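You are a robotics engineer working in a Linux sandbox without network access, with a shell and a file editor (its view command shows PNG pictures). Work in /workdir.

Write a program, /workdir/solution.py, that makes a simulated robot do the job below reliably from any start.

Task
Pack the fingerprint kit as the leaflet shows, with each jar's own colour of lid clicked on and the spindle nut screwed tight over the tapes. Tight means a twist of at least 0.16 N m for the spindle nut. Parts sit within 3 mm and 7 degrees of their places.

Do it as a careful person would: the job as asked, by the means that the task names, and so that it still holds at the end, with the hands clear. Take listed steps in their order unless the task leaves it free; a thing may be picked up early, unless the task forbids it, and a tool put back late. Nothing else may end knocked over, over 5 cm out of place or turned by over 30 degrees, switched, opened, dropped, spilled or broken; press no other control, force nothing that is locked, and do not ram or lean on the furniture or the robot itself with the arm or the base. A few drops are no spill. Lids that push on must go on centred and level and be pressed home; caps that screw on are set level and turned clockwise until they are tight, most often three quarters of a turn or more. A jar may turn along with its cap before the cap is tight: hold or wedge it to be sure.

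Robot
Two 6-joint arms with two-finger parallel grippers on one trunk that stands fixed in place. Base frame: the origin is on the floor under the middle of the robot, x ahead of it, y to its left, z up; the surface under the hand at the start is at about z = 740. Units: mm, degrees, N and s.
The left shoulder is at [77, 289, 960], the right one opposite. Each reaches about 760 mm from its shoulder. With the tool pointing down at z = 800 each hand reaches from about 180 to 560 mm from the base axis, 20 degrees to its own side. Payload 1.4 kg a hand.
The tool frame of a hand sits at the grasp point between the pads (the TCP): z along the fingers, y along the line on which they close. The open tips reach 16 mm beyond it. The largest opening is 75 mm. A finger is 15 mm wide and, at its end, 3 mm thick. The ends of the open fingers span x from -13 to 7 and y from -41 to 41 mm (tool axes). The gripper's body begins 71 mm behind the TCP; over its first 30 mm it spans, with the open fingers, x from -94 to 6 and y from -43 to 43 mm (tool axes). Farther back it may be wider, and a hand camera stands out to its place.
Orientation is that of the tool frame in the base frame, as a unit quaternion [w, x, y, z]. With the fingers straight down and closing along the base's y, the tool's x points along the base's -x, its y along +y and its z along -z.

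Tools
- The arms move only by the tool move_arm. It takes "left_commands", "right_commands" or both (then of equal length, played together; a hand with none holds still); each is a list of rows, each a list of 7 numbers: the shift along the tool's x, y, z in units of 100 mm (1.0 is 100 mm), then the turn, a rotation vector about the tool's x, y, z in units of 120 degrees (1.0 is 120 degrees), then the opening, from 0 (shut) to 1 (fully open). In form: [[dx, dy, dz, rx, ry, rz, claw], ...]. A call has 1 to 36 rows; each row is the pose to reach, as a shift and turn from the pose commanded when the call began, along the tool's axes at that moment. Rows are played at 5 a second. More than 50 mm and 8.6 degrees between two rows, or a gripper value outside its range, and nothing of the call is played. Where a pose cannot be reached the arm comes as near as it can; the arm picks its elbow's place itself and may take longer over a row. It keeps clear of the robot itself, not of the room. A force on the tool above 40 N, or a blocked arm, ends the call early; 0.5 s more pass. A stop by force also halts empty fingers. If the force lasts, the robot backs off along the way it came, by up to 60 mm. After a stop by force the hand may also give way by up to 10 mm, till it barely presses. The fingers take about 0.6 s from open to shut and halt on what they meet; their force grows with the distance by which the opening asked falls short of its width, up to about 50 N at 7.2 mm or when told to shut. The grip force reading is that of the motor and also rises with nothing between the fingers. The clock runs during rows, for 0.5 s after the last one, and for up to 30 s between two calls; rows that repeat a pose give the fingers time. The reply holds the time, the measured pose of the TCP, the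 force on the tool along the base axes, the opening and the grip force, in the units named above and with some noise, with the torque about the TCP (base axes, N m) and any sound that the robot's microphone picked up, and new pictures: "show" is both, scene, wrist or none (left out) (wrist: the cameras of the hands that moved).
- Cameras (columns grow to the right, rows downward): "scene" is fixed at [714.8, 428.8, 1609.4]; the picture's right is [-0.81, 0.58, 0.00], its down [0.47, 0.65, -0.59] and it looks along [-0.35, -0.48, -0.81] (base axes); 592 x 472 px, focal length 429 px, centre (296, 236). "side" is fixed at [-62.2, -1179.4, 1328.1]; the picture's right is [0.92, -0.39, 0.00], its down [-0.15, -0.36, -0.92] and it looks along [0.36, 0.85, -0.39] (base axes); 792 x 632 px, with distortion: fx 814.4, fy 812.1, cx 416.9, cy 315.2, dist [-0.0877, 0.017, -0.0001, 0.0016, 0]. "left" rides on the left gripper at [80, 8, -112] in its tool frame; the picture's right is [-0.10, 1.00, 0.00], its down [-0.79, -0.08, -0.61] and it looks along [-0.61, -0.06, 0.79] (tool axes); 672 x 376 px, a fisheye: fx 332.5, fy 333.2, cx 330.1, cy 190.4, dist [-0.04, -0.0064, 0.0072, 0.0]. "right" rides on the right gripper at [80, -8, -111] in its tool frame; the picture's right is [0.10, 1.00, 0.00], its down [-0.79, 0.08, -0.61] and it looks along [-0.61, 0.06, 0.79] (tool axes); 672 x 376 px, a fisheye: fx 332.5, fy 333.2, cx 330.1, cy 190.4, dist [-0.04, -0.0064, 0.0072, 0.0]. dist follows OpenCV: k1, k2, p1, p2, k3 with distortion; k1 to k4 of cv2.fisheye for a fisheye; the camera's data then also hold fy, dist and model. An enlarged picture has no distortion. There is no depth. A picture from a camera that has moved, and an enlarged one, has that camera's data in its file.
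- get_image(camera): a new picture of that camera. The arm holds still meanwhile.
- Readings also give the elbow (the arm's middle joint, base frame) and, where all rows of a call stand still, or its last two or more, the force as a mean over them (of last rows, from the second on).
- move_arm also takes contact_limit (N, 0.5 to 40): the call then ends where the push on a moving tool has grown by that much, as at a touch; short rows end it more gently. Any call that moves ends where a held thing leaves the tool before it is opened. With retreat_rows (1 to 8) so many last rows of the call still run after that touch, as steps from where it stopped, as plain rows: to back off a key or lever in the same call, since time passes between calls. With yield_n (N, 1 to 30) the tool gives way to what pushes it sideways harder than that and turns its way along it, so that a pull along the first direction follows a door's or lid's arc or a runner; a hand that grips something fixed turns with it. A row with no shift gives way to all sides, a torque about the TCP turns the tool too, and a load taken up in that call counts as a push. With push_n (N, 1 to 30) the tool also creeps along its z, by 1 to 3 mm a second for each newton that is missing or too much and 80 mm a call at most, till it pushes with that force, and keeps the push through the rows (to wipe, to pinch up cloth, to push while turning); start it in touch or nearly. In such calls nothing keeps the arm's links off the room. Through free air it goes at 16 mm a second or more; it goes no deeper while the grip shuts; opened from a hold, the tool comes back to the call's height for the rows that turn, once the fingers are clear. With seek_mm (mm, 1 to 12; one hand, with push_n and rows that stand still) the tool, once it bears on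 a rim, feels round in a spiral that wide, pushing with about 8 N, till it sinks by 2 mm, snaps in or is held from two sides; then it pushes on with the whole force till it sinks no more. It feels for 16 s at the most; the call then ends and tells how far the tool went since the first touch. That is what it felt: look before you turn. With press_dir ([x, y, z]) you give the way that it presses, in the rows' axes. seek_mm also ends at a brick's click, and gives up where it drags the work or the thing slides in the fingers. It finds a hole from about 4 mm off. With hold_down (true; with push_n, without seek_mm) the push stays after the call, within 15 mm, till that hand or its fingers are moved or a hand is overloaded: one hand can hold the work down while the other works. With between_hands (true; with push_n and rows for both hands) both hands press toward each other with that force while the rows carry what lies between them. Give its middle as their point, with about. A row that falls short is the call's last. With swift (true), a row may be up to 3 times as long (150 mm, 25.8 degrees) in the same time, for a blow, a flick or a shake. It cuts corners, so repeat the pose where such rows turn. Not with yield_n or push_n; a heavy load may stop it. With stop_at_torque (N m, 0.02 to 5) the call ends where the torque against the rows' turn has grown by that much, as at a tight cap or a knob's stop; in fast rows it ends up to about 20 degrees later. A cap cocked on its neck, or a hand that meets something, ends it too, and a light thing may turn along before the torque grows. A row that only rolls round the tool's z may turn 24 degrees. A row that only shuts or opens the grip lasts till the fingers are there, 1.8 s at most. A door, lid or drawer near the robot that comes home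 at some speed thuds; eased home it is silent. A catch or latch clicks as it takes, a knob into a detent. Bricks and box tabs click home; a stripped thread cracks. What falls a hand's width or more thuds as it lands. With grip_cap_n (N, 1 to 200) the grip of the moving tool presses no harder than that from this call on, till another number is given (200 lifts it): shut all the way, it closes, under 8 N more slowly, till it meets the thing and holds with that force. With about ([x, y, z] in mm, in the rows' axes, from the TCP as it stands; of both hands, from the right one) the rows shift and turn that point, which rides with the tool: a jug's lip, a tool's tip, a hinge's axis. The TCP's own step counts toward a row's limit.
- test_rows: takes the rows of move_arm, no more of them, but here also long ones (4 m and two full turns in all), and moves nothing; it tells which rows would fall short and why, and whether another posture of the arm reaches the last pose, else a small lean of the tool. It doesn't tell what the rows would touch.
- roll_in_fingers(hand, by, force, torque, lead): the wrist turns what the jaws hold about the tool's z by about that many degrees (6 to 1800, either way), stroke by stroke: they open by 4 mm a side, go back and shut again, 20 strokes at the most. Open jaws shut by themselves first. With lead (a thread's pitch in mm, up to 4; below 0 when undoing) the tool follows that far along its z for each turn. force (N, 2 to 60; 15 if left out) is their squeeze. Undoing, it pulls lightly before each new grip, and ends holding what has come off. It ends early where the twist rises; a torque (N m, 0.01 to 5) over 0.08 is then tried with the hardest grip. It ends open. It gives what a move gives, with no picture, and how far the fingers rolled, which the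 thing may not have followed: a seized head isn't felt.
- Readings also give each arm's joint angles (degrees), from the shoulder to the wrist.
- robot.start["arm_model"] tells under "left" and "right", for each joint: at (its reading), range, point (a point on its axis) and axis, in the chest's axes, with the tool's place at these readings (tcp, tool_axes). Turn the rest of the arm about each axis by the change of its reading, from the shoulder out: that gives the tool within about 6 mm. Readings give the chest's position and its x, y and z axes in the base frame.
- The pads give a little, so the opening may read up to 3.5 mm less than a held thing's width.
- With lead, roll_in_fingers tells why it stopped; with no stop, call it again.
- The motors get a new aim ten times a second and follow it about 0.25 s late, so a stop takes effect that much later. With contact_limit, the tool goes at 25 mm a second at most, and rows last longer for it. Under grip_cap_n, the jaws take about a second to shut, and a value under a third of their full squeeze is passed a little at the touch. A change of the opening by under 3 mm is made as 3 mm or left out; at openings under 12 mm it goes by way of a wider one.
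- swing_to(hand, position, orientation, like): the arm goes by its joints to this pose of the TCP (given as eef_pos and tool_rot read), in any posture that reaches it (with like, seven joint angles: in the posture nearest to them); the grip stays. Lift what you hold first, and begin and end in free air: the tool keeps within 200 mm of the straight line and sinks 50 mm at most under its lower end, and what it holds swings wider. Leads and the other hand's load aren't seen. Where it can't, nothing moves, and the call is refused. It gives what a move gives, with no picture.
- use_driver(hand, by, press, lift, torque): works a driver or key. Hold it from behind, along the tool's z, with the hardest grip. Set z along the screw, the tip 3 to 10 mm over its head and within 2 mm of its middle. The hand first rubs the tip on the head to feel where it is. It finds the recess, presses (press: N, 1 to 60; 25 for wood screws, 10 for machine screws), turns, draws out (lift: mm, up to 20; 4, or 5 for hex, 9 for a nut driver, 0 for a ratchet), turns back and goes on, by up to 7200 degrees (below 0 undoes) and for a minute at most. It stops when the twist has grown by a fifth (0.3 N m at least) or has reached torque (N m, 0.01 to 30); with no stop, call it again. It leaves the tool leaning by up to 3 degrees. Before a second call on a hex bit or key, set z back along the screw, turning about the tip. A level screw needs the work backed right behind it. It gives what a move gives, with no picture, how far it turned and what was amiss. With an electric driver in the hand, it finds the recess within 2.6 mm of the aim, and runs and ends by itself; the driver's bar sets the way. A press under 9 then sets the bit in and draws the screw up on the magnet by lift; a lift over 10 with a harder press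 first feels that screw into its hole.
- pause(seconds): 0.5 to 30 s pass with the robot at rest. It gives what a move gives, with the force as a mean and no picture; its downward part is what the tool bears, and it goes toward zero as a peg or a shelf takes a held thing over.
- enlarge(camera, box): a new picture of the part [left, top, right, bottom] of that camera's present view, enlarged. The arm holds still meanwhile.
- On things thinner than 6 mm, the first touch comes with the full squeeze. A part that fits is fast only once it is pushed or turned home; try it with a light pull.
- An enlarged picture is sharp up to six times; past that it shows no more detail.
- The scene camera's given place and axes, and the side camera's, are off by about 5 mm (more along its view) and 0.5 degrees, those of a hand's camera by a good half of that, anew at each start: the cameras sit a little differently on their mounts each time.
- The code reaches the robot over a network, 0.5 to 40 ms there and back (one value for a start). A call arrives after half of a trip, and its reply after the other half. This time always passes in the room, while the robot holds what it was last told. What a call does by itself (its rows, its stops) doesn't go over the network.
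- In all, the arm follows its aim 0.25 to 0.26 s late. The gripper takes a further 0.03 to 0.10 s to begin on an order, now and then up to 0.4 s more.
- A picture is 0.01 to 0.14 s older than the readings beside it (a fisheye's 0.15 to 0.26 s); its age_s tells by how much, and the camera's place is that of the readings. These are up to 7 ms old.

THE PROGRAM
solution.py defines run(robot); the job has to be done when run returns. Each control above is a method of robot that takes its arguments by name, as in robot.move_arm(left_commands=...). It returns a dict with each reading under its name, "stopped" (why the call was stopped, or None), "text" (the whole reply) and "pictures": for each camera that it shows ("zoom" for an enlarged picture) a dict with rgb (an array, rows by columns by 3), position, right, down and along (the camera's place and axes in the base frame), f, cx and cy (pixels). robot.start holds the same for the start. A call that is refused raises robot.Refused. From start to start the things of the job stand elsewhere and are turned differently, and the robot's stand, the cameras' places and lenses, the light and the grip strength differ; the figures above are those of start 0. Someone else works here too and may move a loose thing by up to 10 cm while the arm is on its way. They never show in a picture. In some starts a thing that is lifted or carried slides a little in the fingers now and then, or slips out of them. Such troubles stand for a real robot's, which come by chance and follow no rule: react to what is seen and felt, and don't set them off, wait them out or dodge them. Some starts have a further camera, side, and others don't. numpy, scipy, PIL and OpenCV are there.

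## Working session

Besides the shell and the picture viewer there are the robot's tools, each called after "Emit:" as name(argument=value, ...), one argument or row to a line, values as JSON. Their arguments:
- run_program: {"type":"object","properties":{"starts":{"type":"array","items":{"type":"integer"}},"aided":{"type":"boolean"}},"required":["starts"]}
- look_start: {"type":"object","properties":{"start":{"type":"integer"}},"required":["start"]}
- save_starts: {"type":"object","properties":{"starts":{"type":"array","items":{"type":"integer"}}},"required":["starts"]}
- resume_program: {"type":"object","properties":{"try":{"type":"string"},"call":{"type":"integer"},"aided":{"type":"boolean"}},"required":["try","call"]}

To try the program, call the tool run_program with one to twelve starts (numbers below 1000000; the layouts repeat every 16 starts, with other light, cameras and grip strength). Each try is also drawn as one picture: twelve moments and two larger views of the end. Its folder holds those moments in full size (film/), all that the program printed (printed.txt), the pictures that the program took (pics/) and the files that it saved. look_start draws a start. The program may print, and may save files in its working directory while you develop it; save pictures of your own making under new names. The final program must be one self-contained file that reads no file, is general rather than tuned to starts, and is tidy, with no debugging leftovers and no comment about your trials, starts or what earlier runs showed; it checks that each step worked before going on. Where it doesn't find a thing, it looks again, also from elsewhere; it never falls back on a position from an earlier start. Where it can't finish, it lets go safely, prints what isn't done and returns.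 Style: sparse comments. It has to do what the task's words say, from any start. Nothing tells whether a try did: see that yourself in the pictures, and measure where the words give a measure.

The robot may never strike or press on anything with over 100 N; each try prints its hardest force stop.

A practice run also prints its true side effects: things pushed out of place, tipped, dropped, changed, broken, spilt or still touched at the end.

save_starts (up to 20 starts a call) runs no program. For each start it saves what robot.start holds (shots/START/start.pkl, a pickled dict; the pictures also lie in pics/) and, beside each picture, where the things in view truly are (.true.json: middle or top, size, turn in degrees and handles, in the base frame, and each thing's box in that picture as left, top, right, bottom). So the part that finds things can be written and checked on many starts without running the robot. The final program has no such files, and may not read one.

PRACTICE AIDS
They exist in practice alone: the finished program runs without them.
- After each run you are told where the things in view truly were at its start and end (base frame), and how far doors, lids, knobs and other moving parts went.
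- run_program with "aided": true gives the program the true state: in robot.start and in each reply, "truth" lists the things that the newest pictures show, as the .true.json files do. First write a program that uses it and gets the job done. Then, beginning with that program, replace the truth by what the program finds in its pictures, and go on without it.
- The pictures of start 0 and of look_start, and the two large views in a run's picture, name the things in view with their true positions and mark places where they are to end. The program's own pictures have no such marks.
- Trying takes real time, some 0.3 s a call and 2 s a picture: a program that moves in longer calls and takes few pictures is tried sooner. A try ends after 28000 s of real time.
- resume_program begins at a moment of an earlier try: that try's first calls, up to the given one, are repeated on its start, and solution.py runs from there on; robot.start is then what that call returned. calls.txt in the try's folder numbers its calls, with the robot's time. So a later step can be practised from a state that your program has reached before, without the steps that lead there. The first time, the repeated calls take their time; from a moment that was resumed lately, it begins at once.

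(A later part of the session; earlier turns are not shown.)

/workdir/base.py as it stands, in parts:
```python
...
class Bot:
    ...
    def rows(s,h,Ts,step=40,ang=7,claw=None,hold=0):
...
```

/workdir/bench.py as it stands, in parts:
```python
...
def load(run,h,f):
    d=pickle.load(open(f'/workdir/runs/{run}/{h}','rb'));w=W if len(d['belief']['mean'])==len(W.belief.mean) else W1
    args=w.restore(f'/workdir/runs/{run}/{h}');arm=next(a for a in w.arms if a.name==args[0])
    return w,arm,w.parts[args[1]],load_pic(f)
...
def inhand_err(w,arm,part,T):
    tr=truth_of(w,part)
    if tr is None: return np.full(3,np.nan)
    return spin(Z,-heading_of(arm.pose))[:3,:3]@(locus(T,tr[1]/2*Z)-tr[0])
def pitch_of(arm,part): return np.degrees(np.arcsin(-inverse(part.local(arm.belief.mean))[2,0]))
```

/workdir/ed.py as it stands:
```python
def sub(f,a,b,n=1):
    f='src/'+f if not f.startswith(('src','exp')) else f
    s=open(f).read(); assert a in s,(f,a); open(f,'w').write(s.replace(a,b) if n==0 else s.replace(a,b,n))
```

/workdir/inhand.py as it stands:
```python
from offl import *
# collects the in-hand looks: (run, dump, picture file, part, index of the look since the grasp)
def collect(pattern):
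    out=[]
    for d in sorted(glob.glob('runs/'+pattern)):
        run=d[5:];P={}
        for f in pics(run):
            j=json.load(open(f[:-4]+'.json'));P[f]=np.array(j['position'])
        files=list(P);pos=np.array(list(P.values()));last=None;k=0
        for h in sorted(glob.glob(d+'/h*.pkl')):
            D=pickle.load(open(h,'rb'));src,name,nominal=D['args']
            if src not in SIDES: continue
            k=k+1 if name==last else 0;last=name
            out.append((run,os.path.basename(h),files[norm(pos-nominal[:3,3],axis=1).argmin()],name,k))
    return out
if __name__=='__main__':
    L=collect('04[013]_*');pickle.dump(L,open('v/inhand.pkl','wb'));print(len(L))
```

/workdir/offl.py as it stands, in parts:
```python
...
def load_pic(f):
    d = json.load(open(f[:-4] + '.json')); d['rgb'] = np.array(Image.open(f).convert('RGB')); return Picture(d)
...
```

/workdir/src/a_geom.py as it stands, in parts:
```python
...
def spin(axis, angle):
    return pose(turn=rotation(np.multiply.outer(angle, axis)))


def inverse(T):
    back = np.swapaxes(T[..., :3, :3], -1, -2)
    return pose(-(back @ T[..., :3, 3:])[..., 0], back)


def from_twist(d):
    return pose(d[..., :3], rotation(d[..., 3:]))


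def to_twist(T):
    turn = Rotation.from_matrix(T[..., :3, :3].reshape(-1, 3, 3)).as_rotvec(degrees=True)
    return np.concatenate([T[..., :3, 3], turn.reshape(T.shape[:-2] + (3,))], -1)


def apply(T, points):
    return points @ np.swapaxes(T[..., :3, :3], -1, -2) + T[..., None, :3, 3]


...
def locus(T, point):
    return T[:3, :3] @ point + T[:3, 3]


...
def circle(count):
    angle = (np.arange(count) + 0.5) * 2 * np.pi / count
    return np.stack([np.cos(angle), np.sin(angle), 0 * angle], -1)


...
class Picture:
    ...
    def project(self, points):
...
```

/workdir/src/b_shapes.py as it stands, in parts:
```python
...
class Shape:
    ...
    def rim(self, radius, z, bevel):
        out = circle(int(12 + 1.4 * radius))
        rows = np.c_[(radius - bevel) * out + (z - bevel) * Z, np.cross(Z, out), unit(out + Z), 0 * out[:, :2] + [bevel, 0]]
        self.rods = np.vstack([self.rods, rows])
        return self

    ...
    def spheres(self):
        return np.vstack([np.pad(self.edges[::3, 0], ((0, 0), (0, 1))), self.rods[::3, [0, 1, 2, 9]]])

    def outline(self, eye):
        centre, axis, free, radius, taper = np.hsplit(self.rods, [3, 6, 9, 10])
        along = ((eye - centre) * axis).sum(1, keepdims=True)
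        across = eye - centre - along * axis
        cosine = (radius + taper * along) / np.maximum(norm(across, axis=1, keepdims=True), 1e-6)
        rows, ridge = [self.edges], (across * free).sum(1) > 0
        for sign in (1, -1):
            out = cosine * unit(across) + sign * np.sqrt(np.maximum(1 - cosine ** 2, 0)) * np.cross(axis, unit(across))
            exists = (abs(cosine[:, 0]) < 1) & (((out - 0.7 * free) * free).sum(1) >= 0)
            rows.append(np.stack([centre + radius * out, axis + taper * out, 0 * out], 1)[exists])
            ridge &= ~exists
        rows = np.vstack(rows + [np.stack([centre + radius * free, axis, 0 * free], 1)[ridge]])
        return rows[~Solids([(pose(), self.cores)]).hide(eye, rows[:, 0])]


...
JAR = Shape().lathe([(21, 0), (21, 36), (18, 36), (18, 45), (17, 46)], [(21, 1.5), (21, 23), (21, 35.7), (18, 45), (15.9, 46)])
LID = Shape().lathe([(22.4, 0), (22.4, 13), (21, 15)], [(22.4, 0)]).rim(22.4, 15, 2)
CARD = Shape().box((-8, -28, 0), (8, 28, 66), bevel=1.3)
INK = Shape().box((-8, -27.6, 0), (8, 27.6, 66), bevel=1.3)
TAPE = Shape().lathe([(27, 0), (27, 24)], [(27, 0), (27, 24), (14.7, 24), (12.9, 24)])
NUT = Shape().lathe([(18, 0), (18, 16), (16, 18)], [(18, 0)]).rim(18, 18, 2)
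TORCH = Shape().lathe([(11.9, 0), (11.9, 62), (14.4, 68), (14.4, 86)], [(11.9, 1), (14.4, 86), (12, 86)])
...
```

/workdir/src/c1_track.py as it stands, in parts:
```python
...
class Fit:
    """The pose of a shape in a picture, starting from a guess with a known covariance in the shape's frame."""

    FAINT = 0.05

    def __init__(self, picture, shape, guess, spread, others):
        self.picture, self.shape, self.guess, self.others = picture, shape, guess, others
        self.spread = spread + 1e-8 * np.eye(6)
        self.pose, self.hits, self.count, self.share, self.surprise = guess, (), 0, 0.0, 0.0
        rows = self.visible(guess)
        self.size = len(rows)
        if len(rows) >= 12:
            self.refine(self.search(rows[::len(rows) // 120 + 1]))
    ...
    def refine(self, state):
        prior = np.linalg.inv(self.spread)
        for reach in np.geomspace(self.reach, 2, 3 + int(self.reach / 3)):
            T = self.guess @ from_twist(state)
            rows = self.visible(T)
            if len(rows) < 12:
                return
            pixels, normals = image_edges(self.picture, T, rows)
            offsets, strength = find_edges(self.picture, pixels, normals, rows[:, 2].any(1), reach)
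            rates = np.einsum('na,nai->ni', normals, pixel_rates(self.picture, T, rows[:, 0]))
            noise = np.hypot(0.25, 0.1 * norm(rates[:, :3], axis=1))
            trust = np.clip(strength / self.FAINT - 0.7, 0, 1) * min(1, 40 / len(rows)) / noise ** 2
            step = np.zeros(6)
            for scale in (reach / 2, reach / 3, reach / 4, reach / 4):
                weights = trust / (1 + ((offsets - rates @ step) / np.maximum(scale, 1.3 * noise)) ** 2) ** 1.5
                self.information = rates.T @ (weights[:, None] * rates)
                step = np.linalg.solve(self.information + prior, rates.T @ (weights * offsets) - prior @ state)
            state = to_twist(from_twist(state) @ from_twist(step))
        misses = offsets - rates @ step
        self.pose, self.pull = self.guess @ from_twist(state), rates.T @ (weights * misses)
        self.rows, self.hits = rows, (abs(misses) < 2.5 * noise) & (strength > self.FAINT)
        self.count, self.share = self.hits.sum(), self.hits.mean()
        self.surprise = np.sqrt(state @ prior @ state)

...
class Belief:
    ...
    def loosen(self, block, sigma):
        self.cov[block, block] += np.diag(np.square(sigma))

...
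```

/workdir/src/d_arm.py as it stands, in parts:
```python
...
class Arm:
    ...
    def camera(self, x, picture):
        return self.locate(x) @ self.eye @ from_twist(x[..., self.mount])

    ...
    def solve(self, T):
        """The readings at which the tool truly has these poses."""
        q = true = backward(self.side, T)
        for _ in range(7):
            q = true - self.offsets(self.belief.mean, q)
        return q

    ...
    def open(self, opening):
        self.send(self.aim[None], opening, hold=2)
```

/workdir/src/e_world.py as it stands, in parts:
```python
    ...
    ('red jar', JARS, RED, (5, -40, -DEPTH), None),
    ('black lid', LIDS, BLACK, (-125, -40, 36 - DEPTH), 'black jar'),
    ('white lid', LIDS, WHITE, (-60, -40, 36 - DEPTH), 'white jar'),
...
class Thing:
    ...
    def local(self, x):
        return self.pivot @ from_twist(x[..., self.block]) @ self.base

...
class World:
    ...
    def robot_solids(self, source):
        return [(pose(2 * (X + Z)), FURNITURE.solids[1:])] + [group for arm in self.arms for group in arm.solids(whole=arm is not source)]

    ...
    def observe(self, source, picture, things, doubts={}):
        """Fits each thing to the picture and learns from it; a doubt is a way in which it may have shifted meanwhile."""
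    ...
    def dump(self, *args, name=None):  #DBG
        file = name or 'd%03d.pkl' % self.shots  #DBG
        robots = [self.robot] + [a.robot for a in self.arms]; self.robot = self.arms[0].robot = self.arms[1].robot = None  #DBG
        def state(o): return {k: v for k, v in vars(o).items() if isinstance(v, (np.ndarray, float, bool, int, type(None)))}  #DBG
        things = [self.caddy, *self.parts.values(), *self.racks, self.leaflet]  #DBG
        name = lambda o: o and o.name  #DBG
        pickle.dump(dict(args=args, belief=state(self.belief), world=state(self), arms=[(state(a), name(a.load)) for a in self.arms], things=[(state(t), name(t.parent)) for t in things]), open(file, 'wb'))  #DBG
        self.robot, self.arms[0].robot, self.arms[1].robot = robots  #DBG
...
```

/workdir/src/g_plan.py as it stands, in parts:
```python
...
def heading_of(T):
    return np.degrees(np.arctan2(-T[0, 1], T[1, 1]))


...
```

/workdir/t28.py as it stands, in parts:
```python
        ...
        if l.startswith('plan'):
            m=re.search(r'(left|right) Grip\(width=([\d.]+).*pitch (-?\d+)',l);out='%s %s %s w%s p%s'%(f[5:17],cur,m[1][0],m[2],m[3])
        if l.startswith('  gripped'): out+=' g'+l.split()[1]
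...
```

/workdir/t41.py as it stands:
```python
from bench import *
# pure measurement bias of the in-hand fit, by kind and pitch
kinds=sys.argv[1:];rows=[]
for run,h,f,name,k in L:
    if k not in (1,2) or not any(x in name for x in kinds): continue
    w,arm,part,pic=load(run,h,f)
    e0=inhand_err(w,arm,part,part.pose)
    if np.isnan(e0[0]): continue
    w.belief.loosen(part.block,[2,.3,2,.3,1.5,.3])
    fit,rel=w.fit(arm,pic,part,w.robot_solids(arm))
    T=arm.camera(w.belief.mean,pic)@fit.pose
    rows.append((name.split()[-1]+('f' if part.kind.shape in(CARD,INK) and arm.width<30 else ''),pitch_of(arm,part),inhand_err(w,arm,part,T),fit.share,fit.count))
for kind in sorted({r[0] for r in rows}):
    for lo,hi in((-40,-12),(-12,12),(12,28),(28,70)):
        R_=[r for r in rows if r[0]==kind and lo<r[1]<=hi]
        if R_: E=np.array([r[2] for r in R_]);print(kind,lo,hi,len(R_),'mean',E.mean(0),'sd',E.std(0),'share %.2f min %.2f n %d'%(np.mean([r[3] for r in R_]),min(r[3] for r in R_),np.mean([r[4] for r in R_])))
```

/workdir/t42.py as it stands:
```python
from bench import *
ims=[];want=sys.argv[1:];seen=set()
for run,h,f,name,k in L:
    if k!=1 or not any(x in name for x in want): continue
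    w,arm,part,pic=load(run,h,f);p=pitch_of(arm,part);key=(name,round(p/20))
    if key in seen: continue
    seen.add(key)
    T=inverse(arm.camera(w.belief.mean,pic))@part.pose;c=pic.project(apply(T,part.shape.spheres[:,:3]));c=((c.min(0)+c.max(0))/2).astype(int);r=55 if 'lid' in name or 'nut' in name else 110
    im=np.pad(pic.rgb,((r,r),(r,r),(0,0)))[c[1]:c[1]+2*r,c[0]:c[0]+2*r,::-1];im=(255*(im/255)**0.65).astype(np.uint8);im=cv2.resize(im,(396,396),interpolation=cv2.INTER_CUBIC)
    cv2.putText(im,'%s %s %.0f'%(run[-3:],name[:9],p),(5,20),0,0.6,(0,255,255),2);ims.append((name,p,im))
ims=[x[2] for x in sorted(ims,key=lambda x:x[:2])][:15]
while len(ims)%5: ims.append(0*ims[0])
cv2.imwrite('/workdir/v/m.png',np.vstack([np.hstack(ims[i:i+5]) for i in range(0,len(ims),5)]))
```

View /workdir/v/m.png

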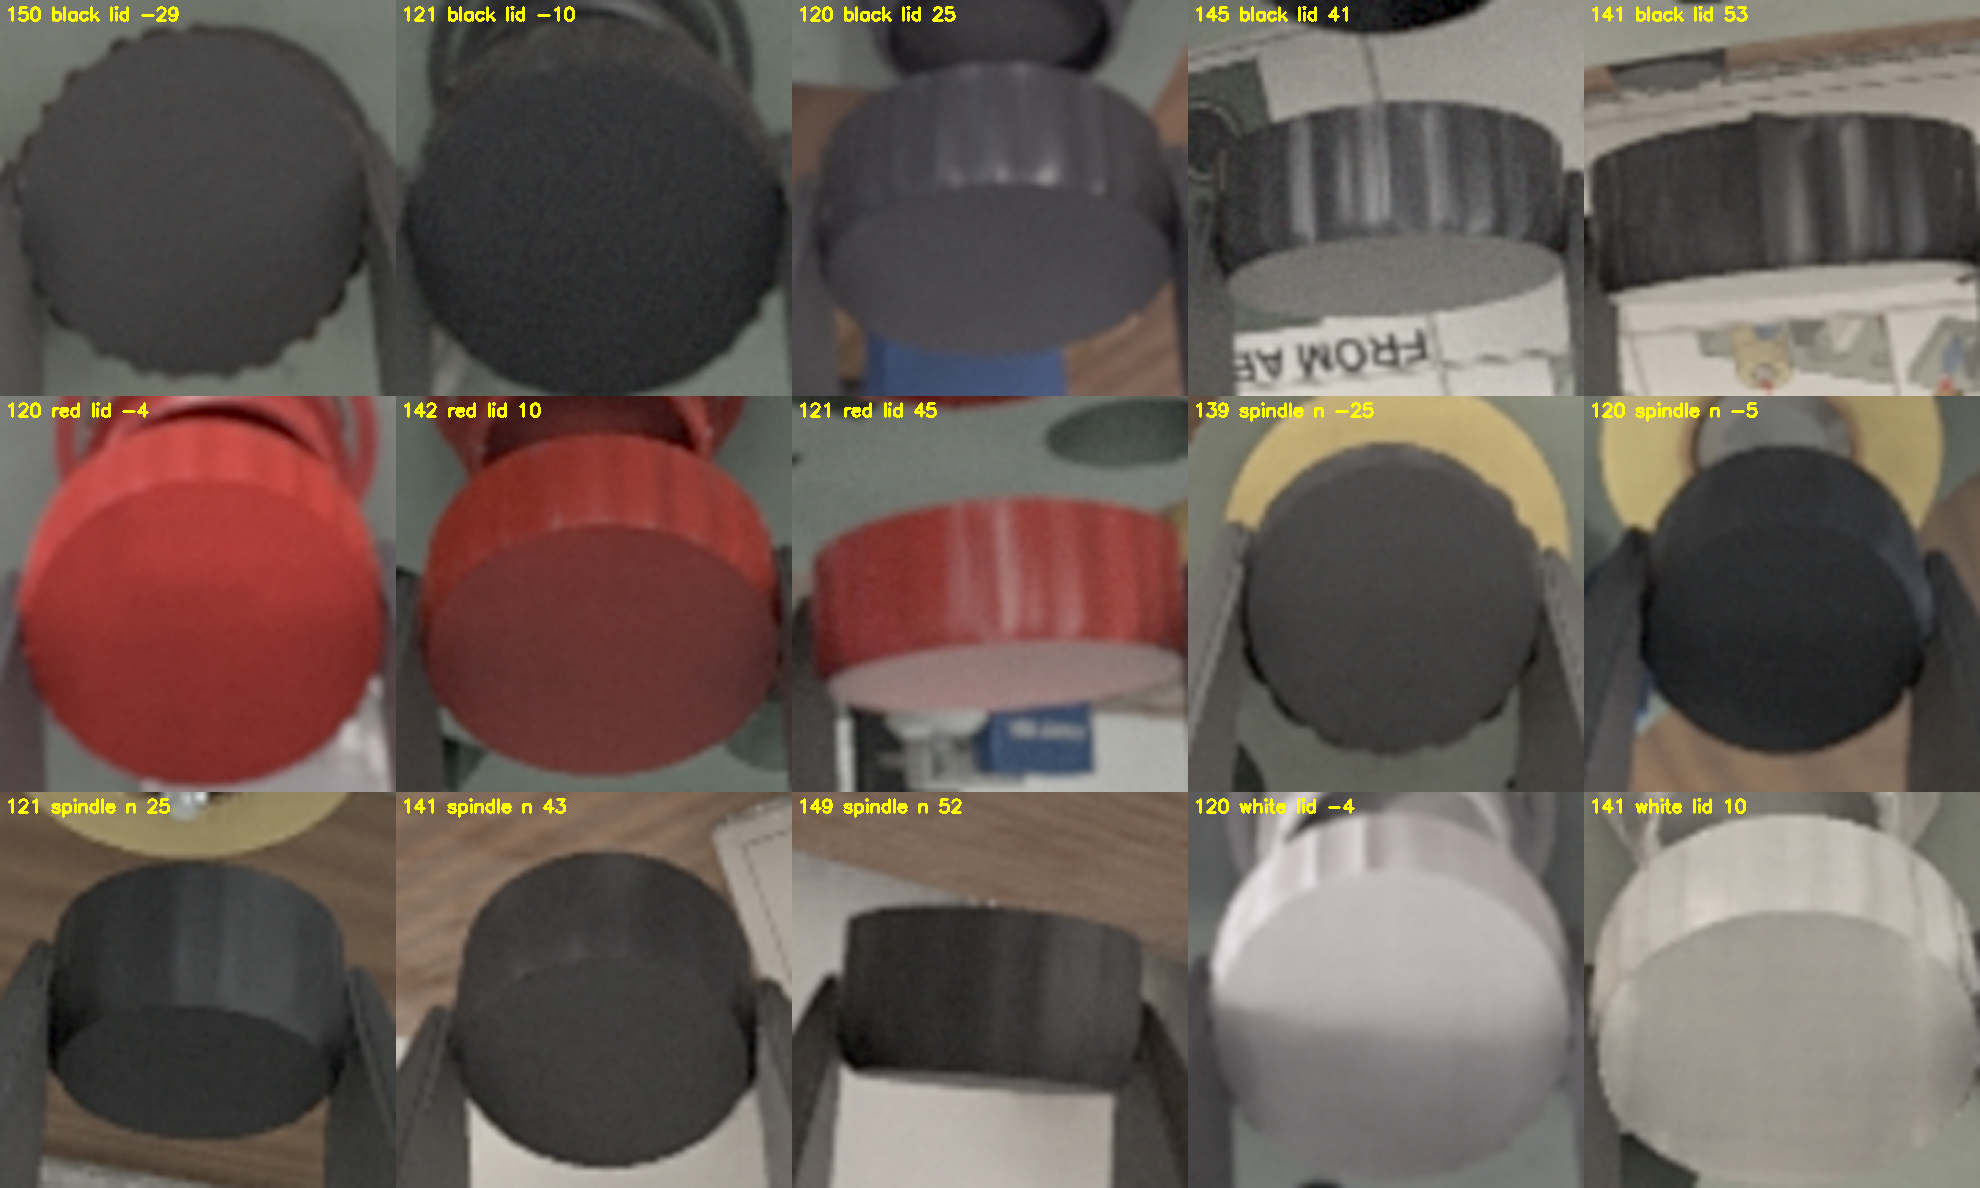

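```bash
cd /workdir && python3 - <<'E'
from ed import sub
sub('b_shapes.py', "rows, ridge = [self.edges], (across * free).sum(1) > 0", "rows, ridge = [self.edges], (free[:, 2] > 0) & ((across * free)[:, :2].sum(1) > 0)")
sub('b_shapes.py', "np.stack([centre + radius * free, axis, 0 * free], 1)[ridge]", "np.stack([centre + radius * Z, axis, 0 * free], 1)[ridge]")
sub('b_shapes.py', ".rim(22.4, 15, 2)", ".rim(21.9, 15, 1)")
sub('b_shapes.py', ".rim(18, 18, 2)", ".rim(17.2, 18, 1.2)")
E
python3 t41.py lid card ink
cat > t43.py <<'E'
from bench import *
# look0: shift of the in-hand fit from the grasp's prior, by kind and pitch
kinds=sys.argv[1:];rows=[]
for run,h,f,name,k in L:
    if k!=0 or not any(x in name for x in kinds): continue
    w,arm,part,pic=load(run,h,f)
    T0=part.pose;w.belief.loosen(part.block,[2,.3,2,.3,1.5,.3])
    fit,rel=w.fit(arm,pic,part,w.robot_solids(arm))
    T=arm.camera(w.belief.mean,pic)@fit.pose;top=part.shape.spheres[:,2].max()*Z*.8
    rows.append((name.split()[-1]+('f' if part.kind.shape in(CARD,INK) and arm.width<30 else ''),pitch_of(arm,part),spin(Z,-heading_of(arm.pose))[:3,:3]@(locus(T,top)-locus(T0,top)),fit.share,fit.count))
for kind in sorted({r[0] for r in rows}):
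    for lo,hi in((-40,-12),(-12,12),(12,28),(28,70)):
        R_=[r for r in rows if r[0]==kind and lo<r[1]<=hi]
        if R_: E=np.array([r[2] for r in R_]);print(kind,lo,hi,len(R_),'med',np.median(E,0),'sd',E.std(0),'share %.2f min %.2f n %d'%(np.mean([r[3] for r in R_]),min(r[3] for r in R_),np.mean([r[4] for r in R_])))
E
python3 t43.py lid nut card ink jar tape loupe torch
```

```text
box -12 12 8 mean [ 0.86  0.24 -1.34] sd [0.49 0.48 0.51] share 0.86 min 0.69 n 65
box 12 28 4 mean [ 0.79 -0.06 -0.95] sd [0.85 0.94 0.59] share 0.94 min 0.91 n 63
box 28 70 2 mean [ 1.07  0.13 -0.19] sd [0.69 0.23 0.11] share 0.98 min 0.96 n 53
boxf 28 70 2 mean [ 0.26 -0.99 -0.28] sd [0.08 0.13 0.14] share 0.97 min 0.96 n 76
cards -12 12 19 mean [ 1.08 -0.03 -1.53] sd [0.69 0.48 0.68] share 0.83 min 0.67 n 61
cards 12 28 6 mean [ 0.58 -0.14 -0.52] sd [0.69 0.48 0.36] share 0.82 min 0.71 n 63
cards 28 70 2 mean [ 1.13  0.33 -0.37] sd [0.53 0.01 0.18] share 0.98 min 0.96 n 53
cardsf 28 70 6 mean [ 0.14 -0.19  0.3 ] sd [1.17 0.5  0.8 ] share 0.83 min 0.73 n 56
lid -40 -12 2 mean [-0.4   0.82  1.  ] sd [0.31 0.12 0.11] share 0.58 min 0.53 n 18
lid -12 12 18 mean [-0.04  0.07 -0.16] sd [0.56 0.44 0.51] share 0.84 min 0.60 n 42
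lid 12 28 4 mean [0.11 0.03 0.2 ] sd [0.4  0.16 0.43] share 0.93 min 0.90 n 46
lid 28 70 12 mean [-0.22 -0.16  0.05] sd [0.66 0.56 0.66] share 0.95 min 0.81 n 51
box -12 12 5 med [ 0.94 -0.01 -0.28] sd [0.49 0.15 0.59] share 0.92 min 0.81 n 68
box 12 28 2 med [ 0.47  0.12 -0.27] sd [0.56 0.04 0.04] share 0.88 min 0.86 n 67
box 28 70 1 med [ 1.31 -0.    0.33] sd [0. 0. 0.] share 1.00 min 1.00 n 77
boxf 28 70 1 med [-0.62  0.18  0.87] sd [0. 0. 0.] share 0.86 min 0.86 n 68
cards -12 12 11 med [0.29 0.08 0.37] sd [0.46 0.12 0.57] share 0.86 min 0.64 n 63
cards 12 28 3 med [-0.96  0.02  0.5 ] sd [0.57 0.11 0.5 ] share 0.90 min 0.82 n 64
cards 28 70 1 med [-1.8   0.16  1.26] sd [0. 0. 0.] share 0.99 min 0.99 n 78
cardsf 28 70 3 med [-1.03  0.03  0.92] sd [1.36 0.1  0.42] share 0.80 min 0.75 n 52
jar -40 -12 1 med [-1.87  0.01 -0.84] sd [0. 0. 0.] share 0.72 min 0.72 n 108
jar -12 12 18 med [ 0.59 -0.02 -0.27] sd [0.36 0.14 0.73] share 0.62 min 0.24 n 85
jar 12 28 3 med [0.24 0.02 0.21] sd [0.43 0.05 0.42] share 0.64 min 0.61 n 85
jar 28 70 8 med [ 0.43  0.   -0.05] sd [0.88 0.11 0.71] share 0.68 min 0.47 n 88
lid -40 -12 1 med [-1.56  0.4  -0.38] sd [0. 0. 0.] share 0.59 min 0.59 n 19
lid -12 12 14 med [ 0.31  0.02 -0.31] sd [0.7  0.06 0.28] share 0.93 min 0.80 n 46
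lid 12 28 4 med [ 0.47 -0.   -0.36] sd [0.4  0.03 0.63] share 0.96 min 0.90 n 48
lid 28 70 9 med [0.85 0.05 0.24] sd [0.85 0.07 0.59] share 0.93 min 0.81 n 50
loupe -12 12 4 med [1.09 0.04 0.44] sd [0.83 0.06 0.09] share 0.86 min 0.82 n 93
loupe 12 28 2 med [ 0.42 -0.03  0.65] sd [0.18 0.07 0.07] share 0.90 min 0.88 n 109
loupe 28 70 3 med [0.2  0.09 0.29] sd [0.08 0.05 0.07] share 0.88 min 0.85 n 113
nut -40 -12 1 med [ 0.16 -0.05  0.06] sd [0. 0. 0.] share 0.79 min 0.79 n 38
nut -12 12 4 med [ 0.51  0.12 -0.83] sd [0.27 0.03 0.29] share 0.89 min 0.84 n 38
nut 12 28 2 med [ 0.22  0.06 -0.09] sd [0.28 0.07 0.02] share 0.93 min 0.91 n 42
nut 28 70 2 med [2.73 0.07 3.27] sd [1.79 0.11 1.64] share 0.85 min 0.77 n 46
tape -40 -12 2 med [0.35 0.1  0.55] sd [0.25 0.01 0.02] share 0.98 min 0.95 n 115
tape -12 12 9 med [0.09 0.05 0.6 ] sd [0.55 0.08 0.2 ] share 0.91 min 0.86 n 118
tape 12 28 5 med [0.41 0.07 0.34] sd [0.58 0.06 0.25] share 0.82 min 0.79 n 99
tape 28 70 2 med [0.95 0.11 0.78] sd [0.47 0.01 0.12] share 0.80 min 0.77 n 98
torch -40 -12 1 med [-0.6  -0.07 -0.04] sd [0. 0. 0.] share 0.94 min 0.94 n 91
torch -12 12 4 med [-0.09  0.05  0.55] sd [0.5  0.1  0.45] share 0.95 min 0.90 n 97
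torch 12 28 1 med [1.66 0.18 0.02] sd [0. 0. 0.] share 0.80 min 0.80 n 88
torch 28 70 3 med [0.78 0.01 0.72] sd [0.21 0.03 0.07] share 0.88 min 0.81 n 96
```

```bash
cd /workdir && cp src/b_shapes.py /tmp/b.py && for cfg in "7.8 27.7 66 1.3" "8 27.7 66 0.8" "7.8 27.6 65.7 1.3" "8 28 66 2"; do set -- $cfg; cp /tmp/b.py src/b_shapes.py; python3 - $cfg <<'E'
import sys;from ed import sub
a,b,c,d=map(float,sys.argv[1:])
sub('b_shapes.py',"(-8, -28, 0), (8, 28, 66), bevel=1.3",f"({-a}, {-b}, 0), ({a}, {b}, {c}), bevel={d}")
sub('b_shapes.py',"(-8, -27.6, 0), (8, 27.6, 66), bevel=1.3",f"({-a}, {-b+.4}, 0), ({a}, {b-.4}, {c}), bevel={d}")
E
echo == $cfg; python3 t41.py card ink; done; cp /tmp/b.py src/b_shapes.py; python3 t42.py card ink
```

```text
== 7.8 27.7 66 1.3
box -12 12 8 mean [-0.23  0.16  0.03] sd [0.61 0.49 0.86] share 0.89 min 0.79 n 68
box 12 28 4 mean [-0.68 -0.14  0.13] sd [0.78 0.96 0.57] share 0.93 min 0.87 n 64
box 28 70 2 mean [-0.49  0.06  0.18] sd [0.73 0.23 0.1 ] share 0.98 min 0.96 n 52
boxf 28 70 2 mean [-0.29 -0.98 -0.08] sd [0.07 0.12 0.13] share 0.99 min 0.98 n 58
cards -12 12 19 mean [ 0.04 -0.1   0.02] sd [0.68 0.48 0.64] share 0.85 min 0.67 n 63
cards 12 28 6 mean [-0.4  -0.14  0.38] sd [1.12 0.59 0.68] share 0.85 min 0.77 n 66
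cards 28 70 2 mean [-0.35  0.26  0.2 ] sd [0.54 0.01 0.19] share 0.98 min 0.96 n 53
cardsf 28 70 6 mean [-0.66 -0.21  0.59] sd [1.81 0.62 0.88] share 0.85 min 0.74 n 54
== 8 27.7 66 0.8
box -12 12 8 mean [-0.15  0.28 -0.35] sd [1.71 0.49 0.51] share 0.79 min 0.63 n 60
box 12 28 4 mean [ 0.08 -0.14 -0.57] sd [0.95 0.94 0.84] share 0.88 min 0.77 n 61
box 28 70 2 mean [ 0.19  0.05 -0.07] sd [0.7  0.22 0.1 ] share 0.97 min 0.96 n 52
boxf 28 70 2 mean [ 0.34 -1.01 -0.33] sd [0.12 0.14 0.15] share 0.99 min 0.99 n 80
cards -12 12 19 mean [ 0.66 -0.1  -0.88] sd [0.82 0.47 1.18] share 0.77 min 0.66 n 58
cards 12 28 6 mean [ 0.37 -0.1  -0.38] sd [1.58 0.62 0.73] share 0.82 min 0.74 n 65
cards 28 70 2 mean [ 0.36  0.27 -0.27] sd [0.54 0.01 0.18] share 0.98 min 0.96 n 54
cardsf 28 70 6 mean [ 0.21 -0.18  0.31] sd [1.08 0.5  0.77] share 0.80 min 0.70 n 56
== 7.8 27.6 65.7 1.3
box -12 12 8 mean [-0.49  0.14  0.56] sd [0.65 0.5  0.88] share 0.88 min 0.80 n 65
box 12 28 4 mean [-1.01 -0.16  0.58] sd [0.76 0.97 0.58] share 0.93 min 0.89 n 62
box 28 70 2 mean [-0.95  0.04  0.57] sd [0.71 0.23 0.12] share 0.96 min 0.96 n 50
boxf 28 70 2 mean [-1.13 -1.07  0.6 ] sd [0.07 0.14 0.15] share 0.88 min 0.88 n 69
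cards -12 12 19 mean [-0.19 -0.12  0.6 ] sd [0.7  0.48 0.67] share 0.85 min 0.69 n 63
cards 12 28 6 mean [-0.81 -0.17  0.81] sd [1.17 0.58 0.68] share 0.83 min 0.71 n 65
cards 28 70 2 mean [-0.77  0.24  0.65] sd [0.56 0.02 0.2 ] share 0.97 min 0.94 n 53
cardsf 28 70 6 mean [-1.11 -0.24  0.98] sd [1.65 0.6  0.8 ] share 0.85 min 0.76 n 54
== 8 28 66 2
box -12 12 8 mean [ 0.16  0.21 -0.19] sd [0.45 0.45 0.67] share 0.85 min 0.75 n 62
box 12 28 4 mean [-0.23 -0.1   0.04] sd [0.77 0.92 0.51] share 0.93 min 0.82 n 61
box 28 70 2 mean [0.45 0.12 0.05] sd [0.7  0.23 0.13] share 0.96 min 0.95 n 50
boxf 28 70 2 mean [-0.41 -1.   -0.02] sd [0.07 0.12 0.1 ] share 0.97 min 0.96 n 72
cards -12 12 19 mean [ 0.29 -0.08 -0.41] sd [0.68 0.46 0.96] share 0.86 min 0.71 n 63
cards 12 28 6 mean [-0.29 -0.18  0.22] sd [0.3  0.46 0.28] share 0.89 min 0.81 n 68
cards 28 70 2 mean [0.37 0.32 0.16] sd [0.55 0.   0.18] share 1.00 min 1.00 n 55
cardsf 28 70 6 mean [-0.88 -0.23  0.64] sd [1.16 0.5  0.63] share 0.82 min 0.74 n 58
```

View /workdir/v/m.png

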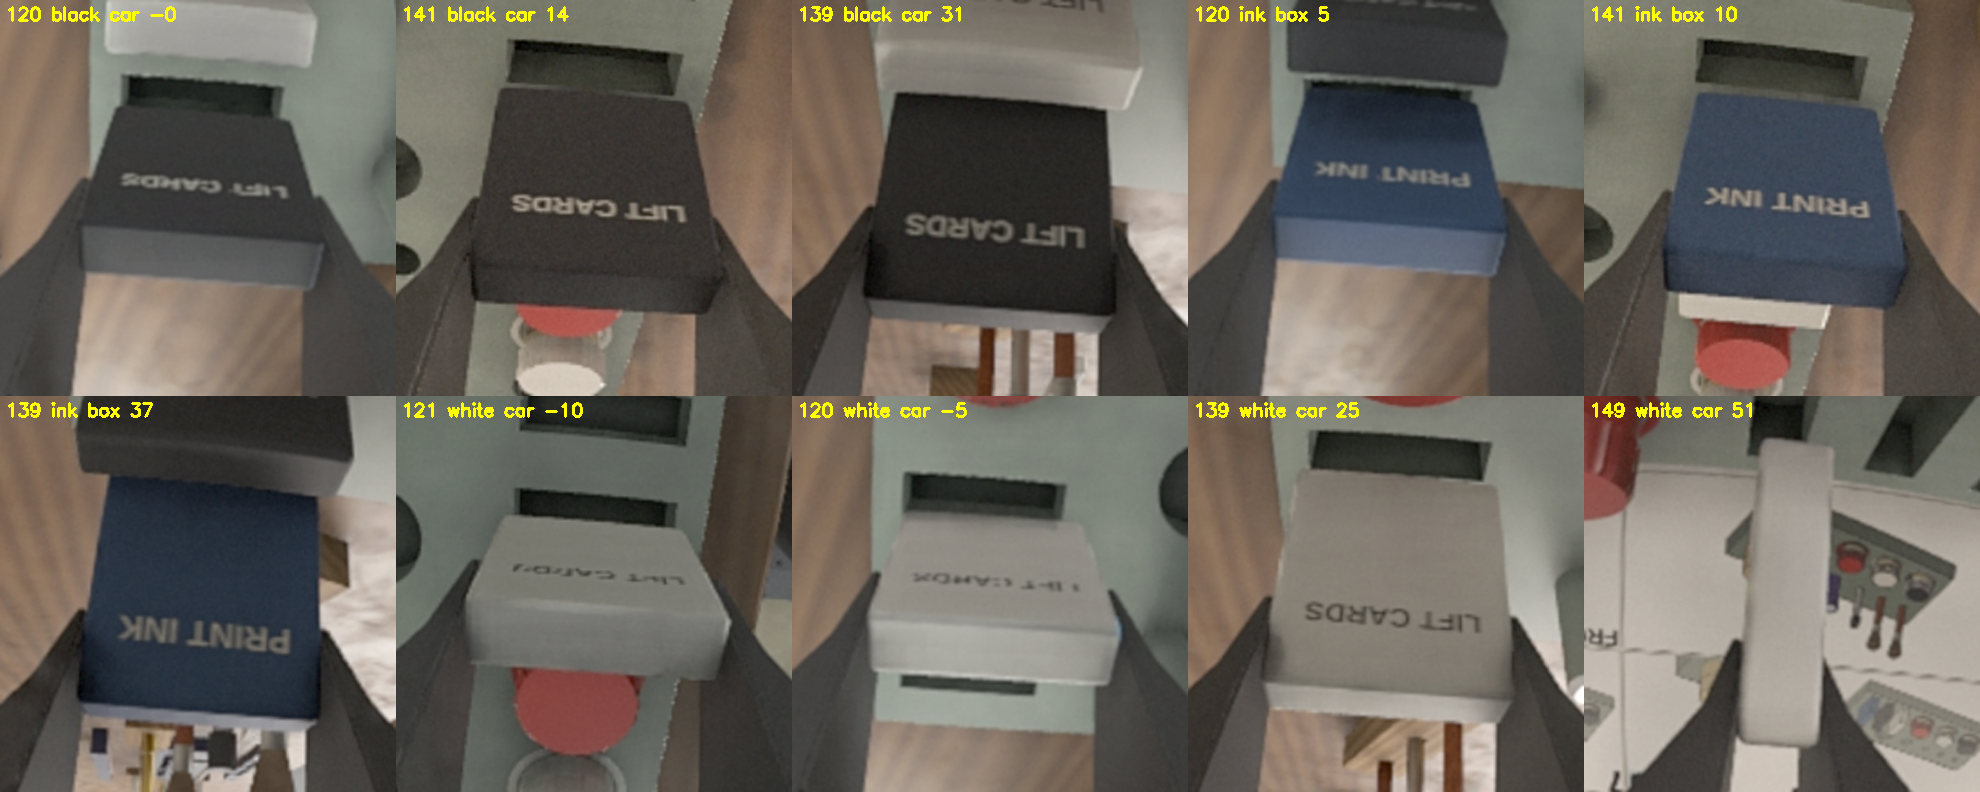

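```bash
cd /workdir && python3 - <<'E'
from ed import sub
sub('b_shapes.py',"bevel=1.3","bevel=2.2",0)
sub('c1_track.py', '''        prior = np.linalg.inv(self.spread)
''','''        """Besides the pose, it allows for an outline that looks a little too wide or too slim all round."""
        prior = np.linalg.inv(np.pad(self.spread, (0, 1)) + np.diag([0] * 6 + [self.SWELL ** 2]))
''')
sub('c1_track.py', '''            step = np.zeros(6)
''','''            rates = np.c_[rates, np.sign(((pixels - pixels.mean(0)) * normals).sum(1))]
            step = np.zeros(7)
''')
sub('c1_track.py', '''                self.information = rates.T @ (weights[:, None] * rates)
                step = np.linalg.solve(self.information + prior, rates.T @ (weights * offsets) - prior @ state)
            state = to_twist(from_twist(state) @ from_twist(step))
        misses = offsets - rates @ step
        self.pose, self.pull = self.guess @ from_twist(state), rates.T @ (weights * misses)
''','''                normal = rates.T @ (weights[:, None] * rates)
                step = np.linalg.solve(normal + prior, rates.T @ (weights * offsets) - prior[:, :6] @ state)
            state = to_twist(from_twist(state) @ from_twist(step[:6]))
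        misses = offsets - rates @ step
        self.information = (normal - np.outer(normal[6], normal[6]) / (normal + prior)[6, 6])[:6, :6]
        self.pose, self.pull = self.guess @ from_twist(state), rates.T[:6] @ (weights * misses)
''')
sub('c1_track.py', "np.sqrt(state @ prior @ state)", "np.sqrt(state @ prior[:6, :6] @ state)")
sub('c1_track.py', "    FAINT = 0.05\n", "    FAINT, SWELL = 0.05, 0.2\n")
E
cat > t44.py <<'E'
from bench import *
# pure measurement error by kind for several swells
for sw in map(float,sys.argv[1:]):
  Fit.SWELL=sw;rows=[]
  for run,h,f,name,k in L:
    if k not in (1,2): continue
    w,arm,part,pic=load(run,h,f)
    if np.isnan(inhand_err(w,arm,part,part.pose)[0]): continue
    w.belief.loosen(part.block,[1.5,.3,1.5,.3,1.5,.3])
    fit,rel=w.fit(arm,pic,part,w.robot_solids(arm))
    T=arm.camera(w.belief.mean,pic)@fit.pose
    rows.append((name.split()[-1].replace('box','cards')+('f' if part.kind.shape in(CARD,INK) and arm.width<30 else ''),inhand_err(w,arm,part,T),fit.share))
  print('swell',sw)
  for kind in sorted({r[0] for r in rows}):
    E=np.array([r[1] for r in rows if r[0]==kind]);print('  ',kind,len(E),'med',np.median(E,0),'rms',np.sqrt((np.minimum(abs(E),3)**2).mean(0)),'share %.2f'%np.mean([r[2] for r in rows if r[0]==kind]))
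E
python3 t44.py 0.001 0.12 > /tmp/a.txt & python3 t44.py 0.25 > /tmp/b.txt; wait; cat /tmp/a.txt /tmp/b.txt
```

```text
swell 0.001
   brush 34 med [ 0.39  0.31 -0.01] rms [0.73 0.8  0.67] share 0.75
   cards 41 med [-0.09 -0.02  0.06] rms [0.63 0.53 0.87] share 0.84
   cardsf 8 med [-0.89 -0.34  0.37] rms [1.3  0.69 0.77] share 0.86
   jar 58 med [ 0.06  0.1  -0.11] rms [0.65 0.6  0.61] share 0.66
   lid 36 med [-0.18  0.04 -0.04] rms [0.59 0.5  0.61] share 0.87
   loupe 18 med [ 0.18  0.34 -0.05] rms [0.51 0.56 0.5 ] share 0.90
   tape 35 med [0.2  0.12 0.1 ] rms [0.55 0.56 0.4 ] share 0.88
   torch 18 med [0.67 0.04 0.08] rms [1.05 0.45 0.82] share 0.87
   wand 18 med [-0.25  0.21  0.21] rms [0.93 0.62 0.57] share 0.76
swell 0.12
   brush 34 med [0.15 0.32 0.1 ] rms [0.66 0.81 0.63] share 0.76
   cards 41 med [-0.08 -0.02  0.03] rms [0.63 0.53 0.87] share 0.85
   cardsf 8 med [-0.63 -0.34  0.12] rms [1.01 0.67 0.68] share 0.88
   jar 58 med [ 0.07  0.09 -0.16] rms [0.63 0.6  0.63] share 0.66
   lid 36 med [-0.18  0.04 -0.01] rms [0.57 0.5  0.62] share 0.87
   loupe 18 med [ 0.14  0.34 -0.04] rms [0.51 0.56 0.51] share 0.91
   tape 35 med [ 0.29  0.12 -0.02] rms [0.58 0.56 0.38] share 0.89
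   torch 18 med [0.69 0.06 0.02] rms [1.26 0.46 0.73] share 0.87
   wand 18 med [-0.38  0.22  0.28] rms [0.92 0.63 0.6 ] share 0.77
swell 0.25
   brush 34 med [-0.04  0.32  0.36] rms [0.71 0.82 0.68] share 0.77
   cards 41 med [ 0.   -0.02 -0.04] rms [0.62 0.53 0.86] share 0.85
   cardsf 8 med [-0.54 -0.3   0.02] rms [0.77 0.64 0.63] share 0.88
   jar 58 med [ 0.06  0.09 -0.12] rms [0.62 0.6  0.68] share 0.66
   lid 36 med [-0.27  0.05  0.1 ] rms [0.55 0.5  0.67] share 0.87
   loupe 18 med [ 0.11  0.34 -0.04] rms [0.51 0.56 0.51] share 0.90
   tape 35 med [ 0.35  0.12 -0.16] rms [0.64 0.56 0.43] share 0.89
   torch 18 med [0.67 0.08 0.19] rms [1.26 0.47 0.75] share 0.87
   wand 18 med [-0.41  0.22  0.26] rms [0.93 0.65 0.64] share 0.77
```

```bash
cd /workdir && python3 - <<'E'
import pickle,sys
sys.argv=['x']
from inhand import *
pickle.dump(collect('049_*'),open('v/in049.pkl','wb'))
E
cat > t45.py <<'E'
from bench import *
import h_job, multiprocessing as mp
L=L+pickle.load(open('/workdir/v/in049.pkl','rb'))
CASES={'none':[0]*6,'s4':[0,0,-4,0,0,0],'s7':[.5,0,-7,0,1,0],'s14':[-1,0,-14,0,-2,0],'p6':[0,0,0,0,6,0],'p-12':[0,0,0,0,-12,0],'p25':[0,0,0,0,25,0]}
want=sys.argv[1].split(',') if len(sys.argv)>1 else list(CASES)
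def one(item):
    i,(run,h,f,name,k)=item
    w,arm,part,pic=load(run,h,f);b=w.belief;m,c=b.mean.copy(),b.cov.copy()
    ref=w.observe(arm,pic,[part])[part]
    if not ref.good or ref.surprise>4 or ref.share<0.55 or '144' in run and name=='black lid': return []
    R0=part.local(b.mean);out=[];kind=name.split()[-1].replace('box','cards')+('f' if part.kind.shape in(CARD,INK) and arm.width<30 else '')
    for case in want:
        if case!='none' and (i+len(case))%3 and kind not in('cardsf','nut','wand'): continue
        b.mean,b.cov=m.copy(),c.copy();b.mean[part.block]-=CASES[case]
        doubts=h_job.SLIPS if hasattr(h_job,'FIRST') or k else h_job.KNOCKS
        fit=w.observe(arm,pic,[part],{part:[(part.block,*d) for d in doubts]})[part]
        e=(inverse(R0)@part.local(b.mean))[:3,3]
        out.append((case,kind,'unseen' if not fit.good else 'bad' if norm(e[:2])>1.6 or abs(e[2])>2.2 else 'ok',run,h,k,e,fit.share,pitch_of(arm,part)))
    return out
items=[(i,x) for i,x in enumerate(L) if x[4]<3]
with mp.Pool(2) as p: rows=sum(p.map(one,items,20),[])
pickle.dump(rows,open('/workdir/v/t45.pkl','wb'))
kinds=sorted({r[1] for r in rows});print('bad/unseen/n',kinds)
for case in want: print('%5s'%case,*['%9s'%('%d/%d/%d'%tuple(sum(r[0]==case and r[1]==kind and r[2] in s for r in rows) for s in('bad','unseen','bad unseen ok'))) for kind in kinds])
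E
time python3 t45.py
```

```text
bad/unseen/n ['brush', 'cards', 'cardsf', 'jar', 'lid', 'loupe', 'nut', 'tape', 'torch', 'wand']
 none    0/0/98   8/0/126    4/0/24   0/0/147   0/0/144    0/0/45    1/0/47   0/0/100    0/0/49    0/0/44
   s4    4/0/33    5/0/43   13/0/24    4/0/49    0/0/48    0/0/15    1/0/47    0/0/33    2/0/16    6/0/44
   s7    1/0/33    5/0/43   10/0/24    1/0/49    0/0/48    0/0/15    3/0/47    0/0/33    0/0/16    4/0/44
  s14    5/0/33    2/0/42   12/0/24    0/0/49    0/0/48    0/0/14    2/0/47    0/0/34    0/0/16   14/0/44
   p6   12/0/33    3/0/43   14/0/24    6/0/49    3/0/48    1/0/15    6/0/47    1/0/33    0/0/16   19/0/44
 p-12   21/2/32   29/0/41   17/0/24  21/18/49   16/7/48    6/4/16    9/3/47    3/7/33    9/0/17   35/2/44
  p25   24/7/33  25/17/42   20/1/24  18/31/49  33/13/48   4/10/14  29/17/47  10/21/34    7/5/16  31/13/44
real	7m11.877s
user	14m10.316s
sys	0m4.294s
```

```bash
cd /workdir && cat > t46.py <<'E'
from bench import *
import h_job
L=L+pickle.load(open('/workdir/v/in049.pkl','rb'))
CASES={'none':[0]*6,'s4':[0,0,-4,0,0,0],'s7':[.5,0,-7,0,1,0],'s14':[-1,0,-14,0,-2,0],'p6':[0,0,0,0,6,0],'p-12':[0,0,0,0,-12,0],'p25':[0,0,0,0,25,0]}
rows=[r for r in pickle.load(open('/workdir/v/t45.pkl','rb')) if r[0] in sys.argv[1].split(',') and r[2]!='ok' and (len(sys.argv)<3 or r[1] in sys.argv[2].split(','))]
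rows=rows[::len(rows)//16+1];ims=[]
for case,kind,res,run,h,k,e,share,pitch in rows:
    f=next(x[2] for x in L if x[:2]==(run,h));w,arm,part,pic=load(run,h,f);b=w.belief;m,c=b.mean.copy(),b.cov.copy()
    ref=w.observe(arm,pic,[part])[part];pic=load_pic(f)
    b.mean,b.cov=m.copy(),c.copy();b.mean[part.block]-=CASES[case]
    fit=w.observe(arm,pic,[part],{part:[(part.block,*d) for d in (h_job.SLIPS if hasattr(h_job,'FIRST') or k else h_job.KNOCKS)]})[part]
    print(case,kind,res,run,h,k,e,'share %.2f ref %.2f sur %.1f ref %.1f pitch %.0f'%(fit.share,ref.share,fit.surprise,ref.surprise,pitch))
    if not hasattr(pic,'drawn'): continue
    for u,v in pic.project(apply(ref.pose,ref.rows[:,0]))*1.5+.25: cv2.circle(pic.drawn,(int(u*4),int(v*4)),2,(255,0,255),-1,cv2.LINE_AA,2)
    im=pic.drawn[20:460,320:710].copy();cv2.putText(im,'%s %s %s'%(run[-3:],h[:4],case),(5,20),0,0.6,(0,255,255),2);ims.append(im)
while len(ims)%5: ims.append(0*ims[0])
cv2.imwrite('/workdir/v/m.png',np.vstack([np.hstack(ims[i:i+5]) for i in range(0,len(ims),5)]))
E
python3 t46.py none
```

```text
none cards bad 050_start120 h106.pkl 1 [1.2  0.01 3.18] share 0.91 ref 0.69 sur 2.1 ref 1.3 pitch -6
none cards bad 050_start120 h111.pkl 0 [  1.11  -0.13 -17.99] share 0.85 ref 0.76 sur 1.4 ref 1.4 pitch 0
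none cards bad 050_start139 h114.pkl 0 [ 2.56 -0.37  2.88] share 0.82 ref 0.77 sur 1.9 ref 3.3 pitch 26
none nut bad 050_start139 h142.pkl 2 [ 0.16  0.13 -2.83] share 0.83 ref 0.71 sur 0.6 ref 1.7 pitch -25
none cards bad 050_start142 h073.pkl 0 [-0.71 -0.16 -3.41] share 0.66 ref 0.58 sur 1.2 ref 2.6 pitch -5
none cards bad 050_start144 h253.pkl 1 [ -0.04  -0.3  -18.75] share 0.85 ref 0.76 sur 3.0 ref 2.2 pitch 5
none cardsf bad 050_start145 h081.pkl 0 [-0.16  2.55  0.98] share 0.87 ref 0.72 sur 2.1 ref 3.5 pitch 28
none cards bad 050_start149 h093.pkl 2 [ -0.73  -0.05 -17.18] share 0.71 ref 0.67 sur 2.0 ref 1.9 pitch -1
none cards bad 049_start144 h075.pkl 0 [  2.39   0.32 -19.78] share 0.78 ref 0.75 sur 2.3 ref 2.1 pitch 2
none cardsf bad 049_start145 h107.pkl 2 [0.77 3.92 2.18] share 0.92 ref 0.72 sur 2.9 ref 1.9 pitch 32
none cardsf bad 049_start145 h114.pkl 1 [ 0.69 -6.81 -2.41] share 0.89 ref 0.57 sur 4.2 ref 2.1 pitch 32
none cardsf bad 049_start145 h117.pkl 2 [-0.37  2.46  0.56] share 0.91 ref 0.61 sur 3.1 ref 1.1 pitch 30
none cards bad 049_start146 h079.pkl 0 [ 0.48  0.16 -3.04] share 0.75 ref 0.66 sur 1.9 ref 3.5 pitch -19
```

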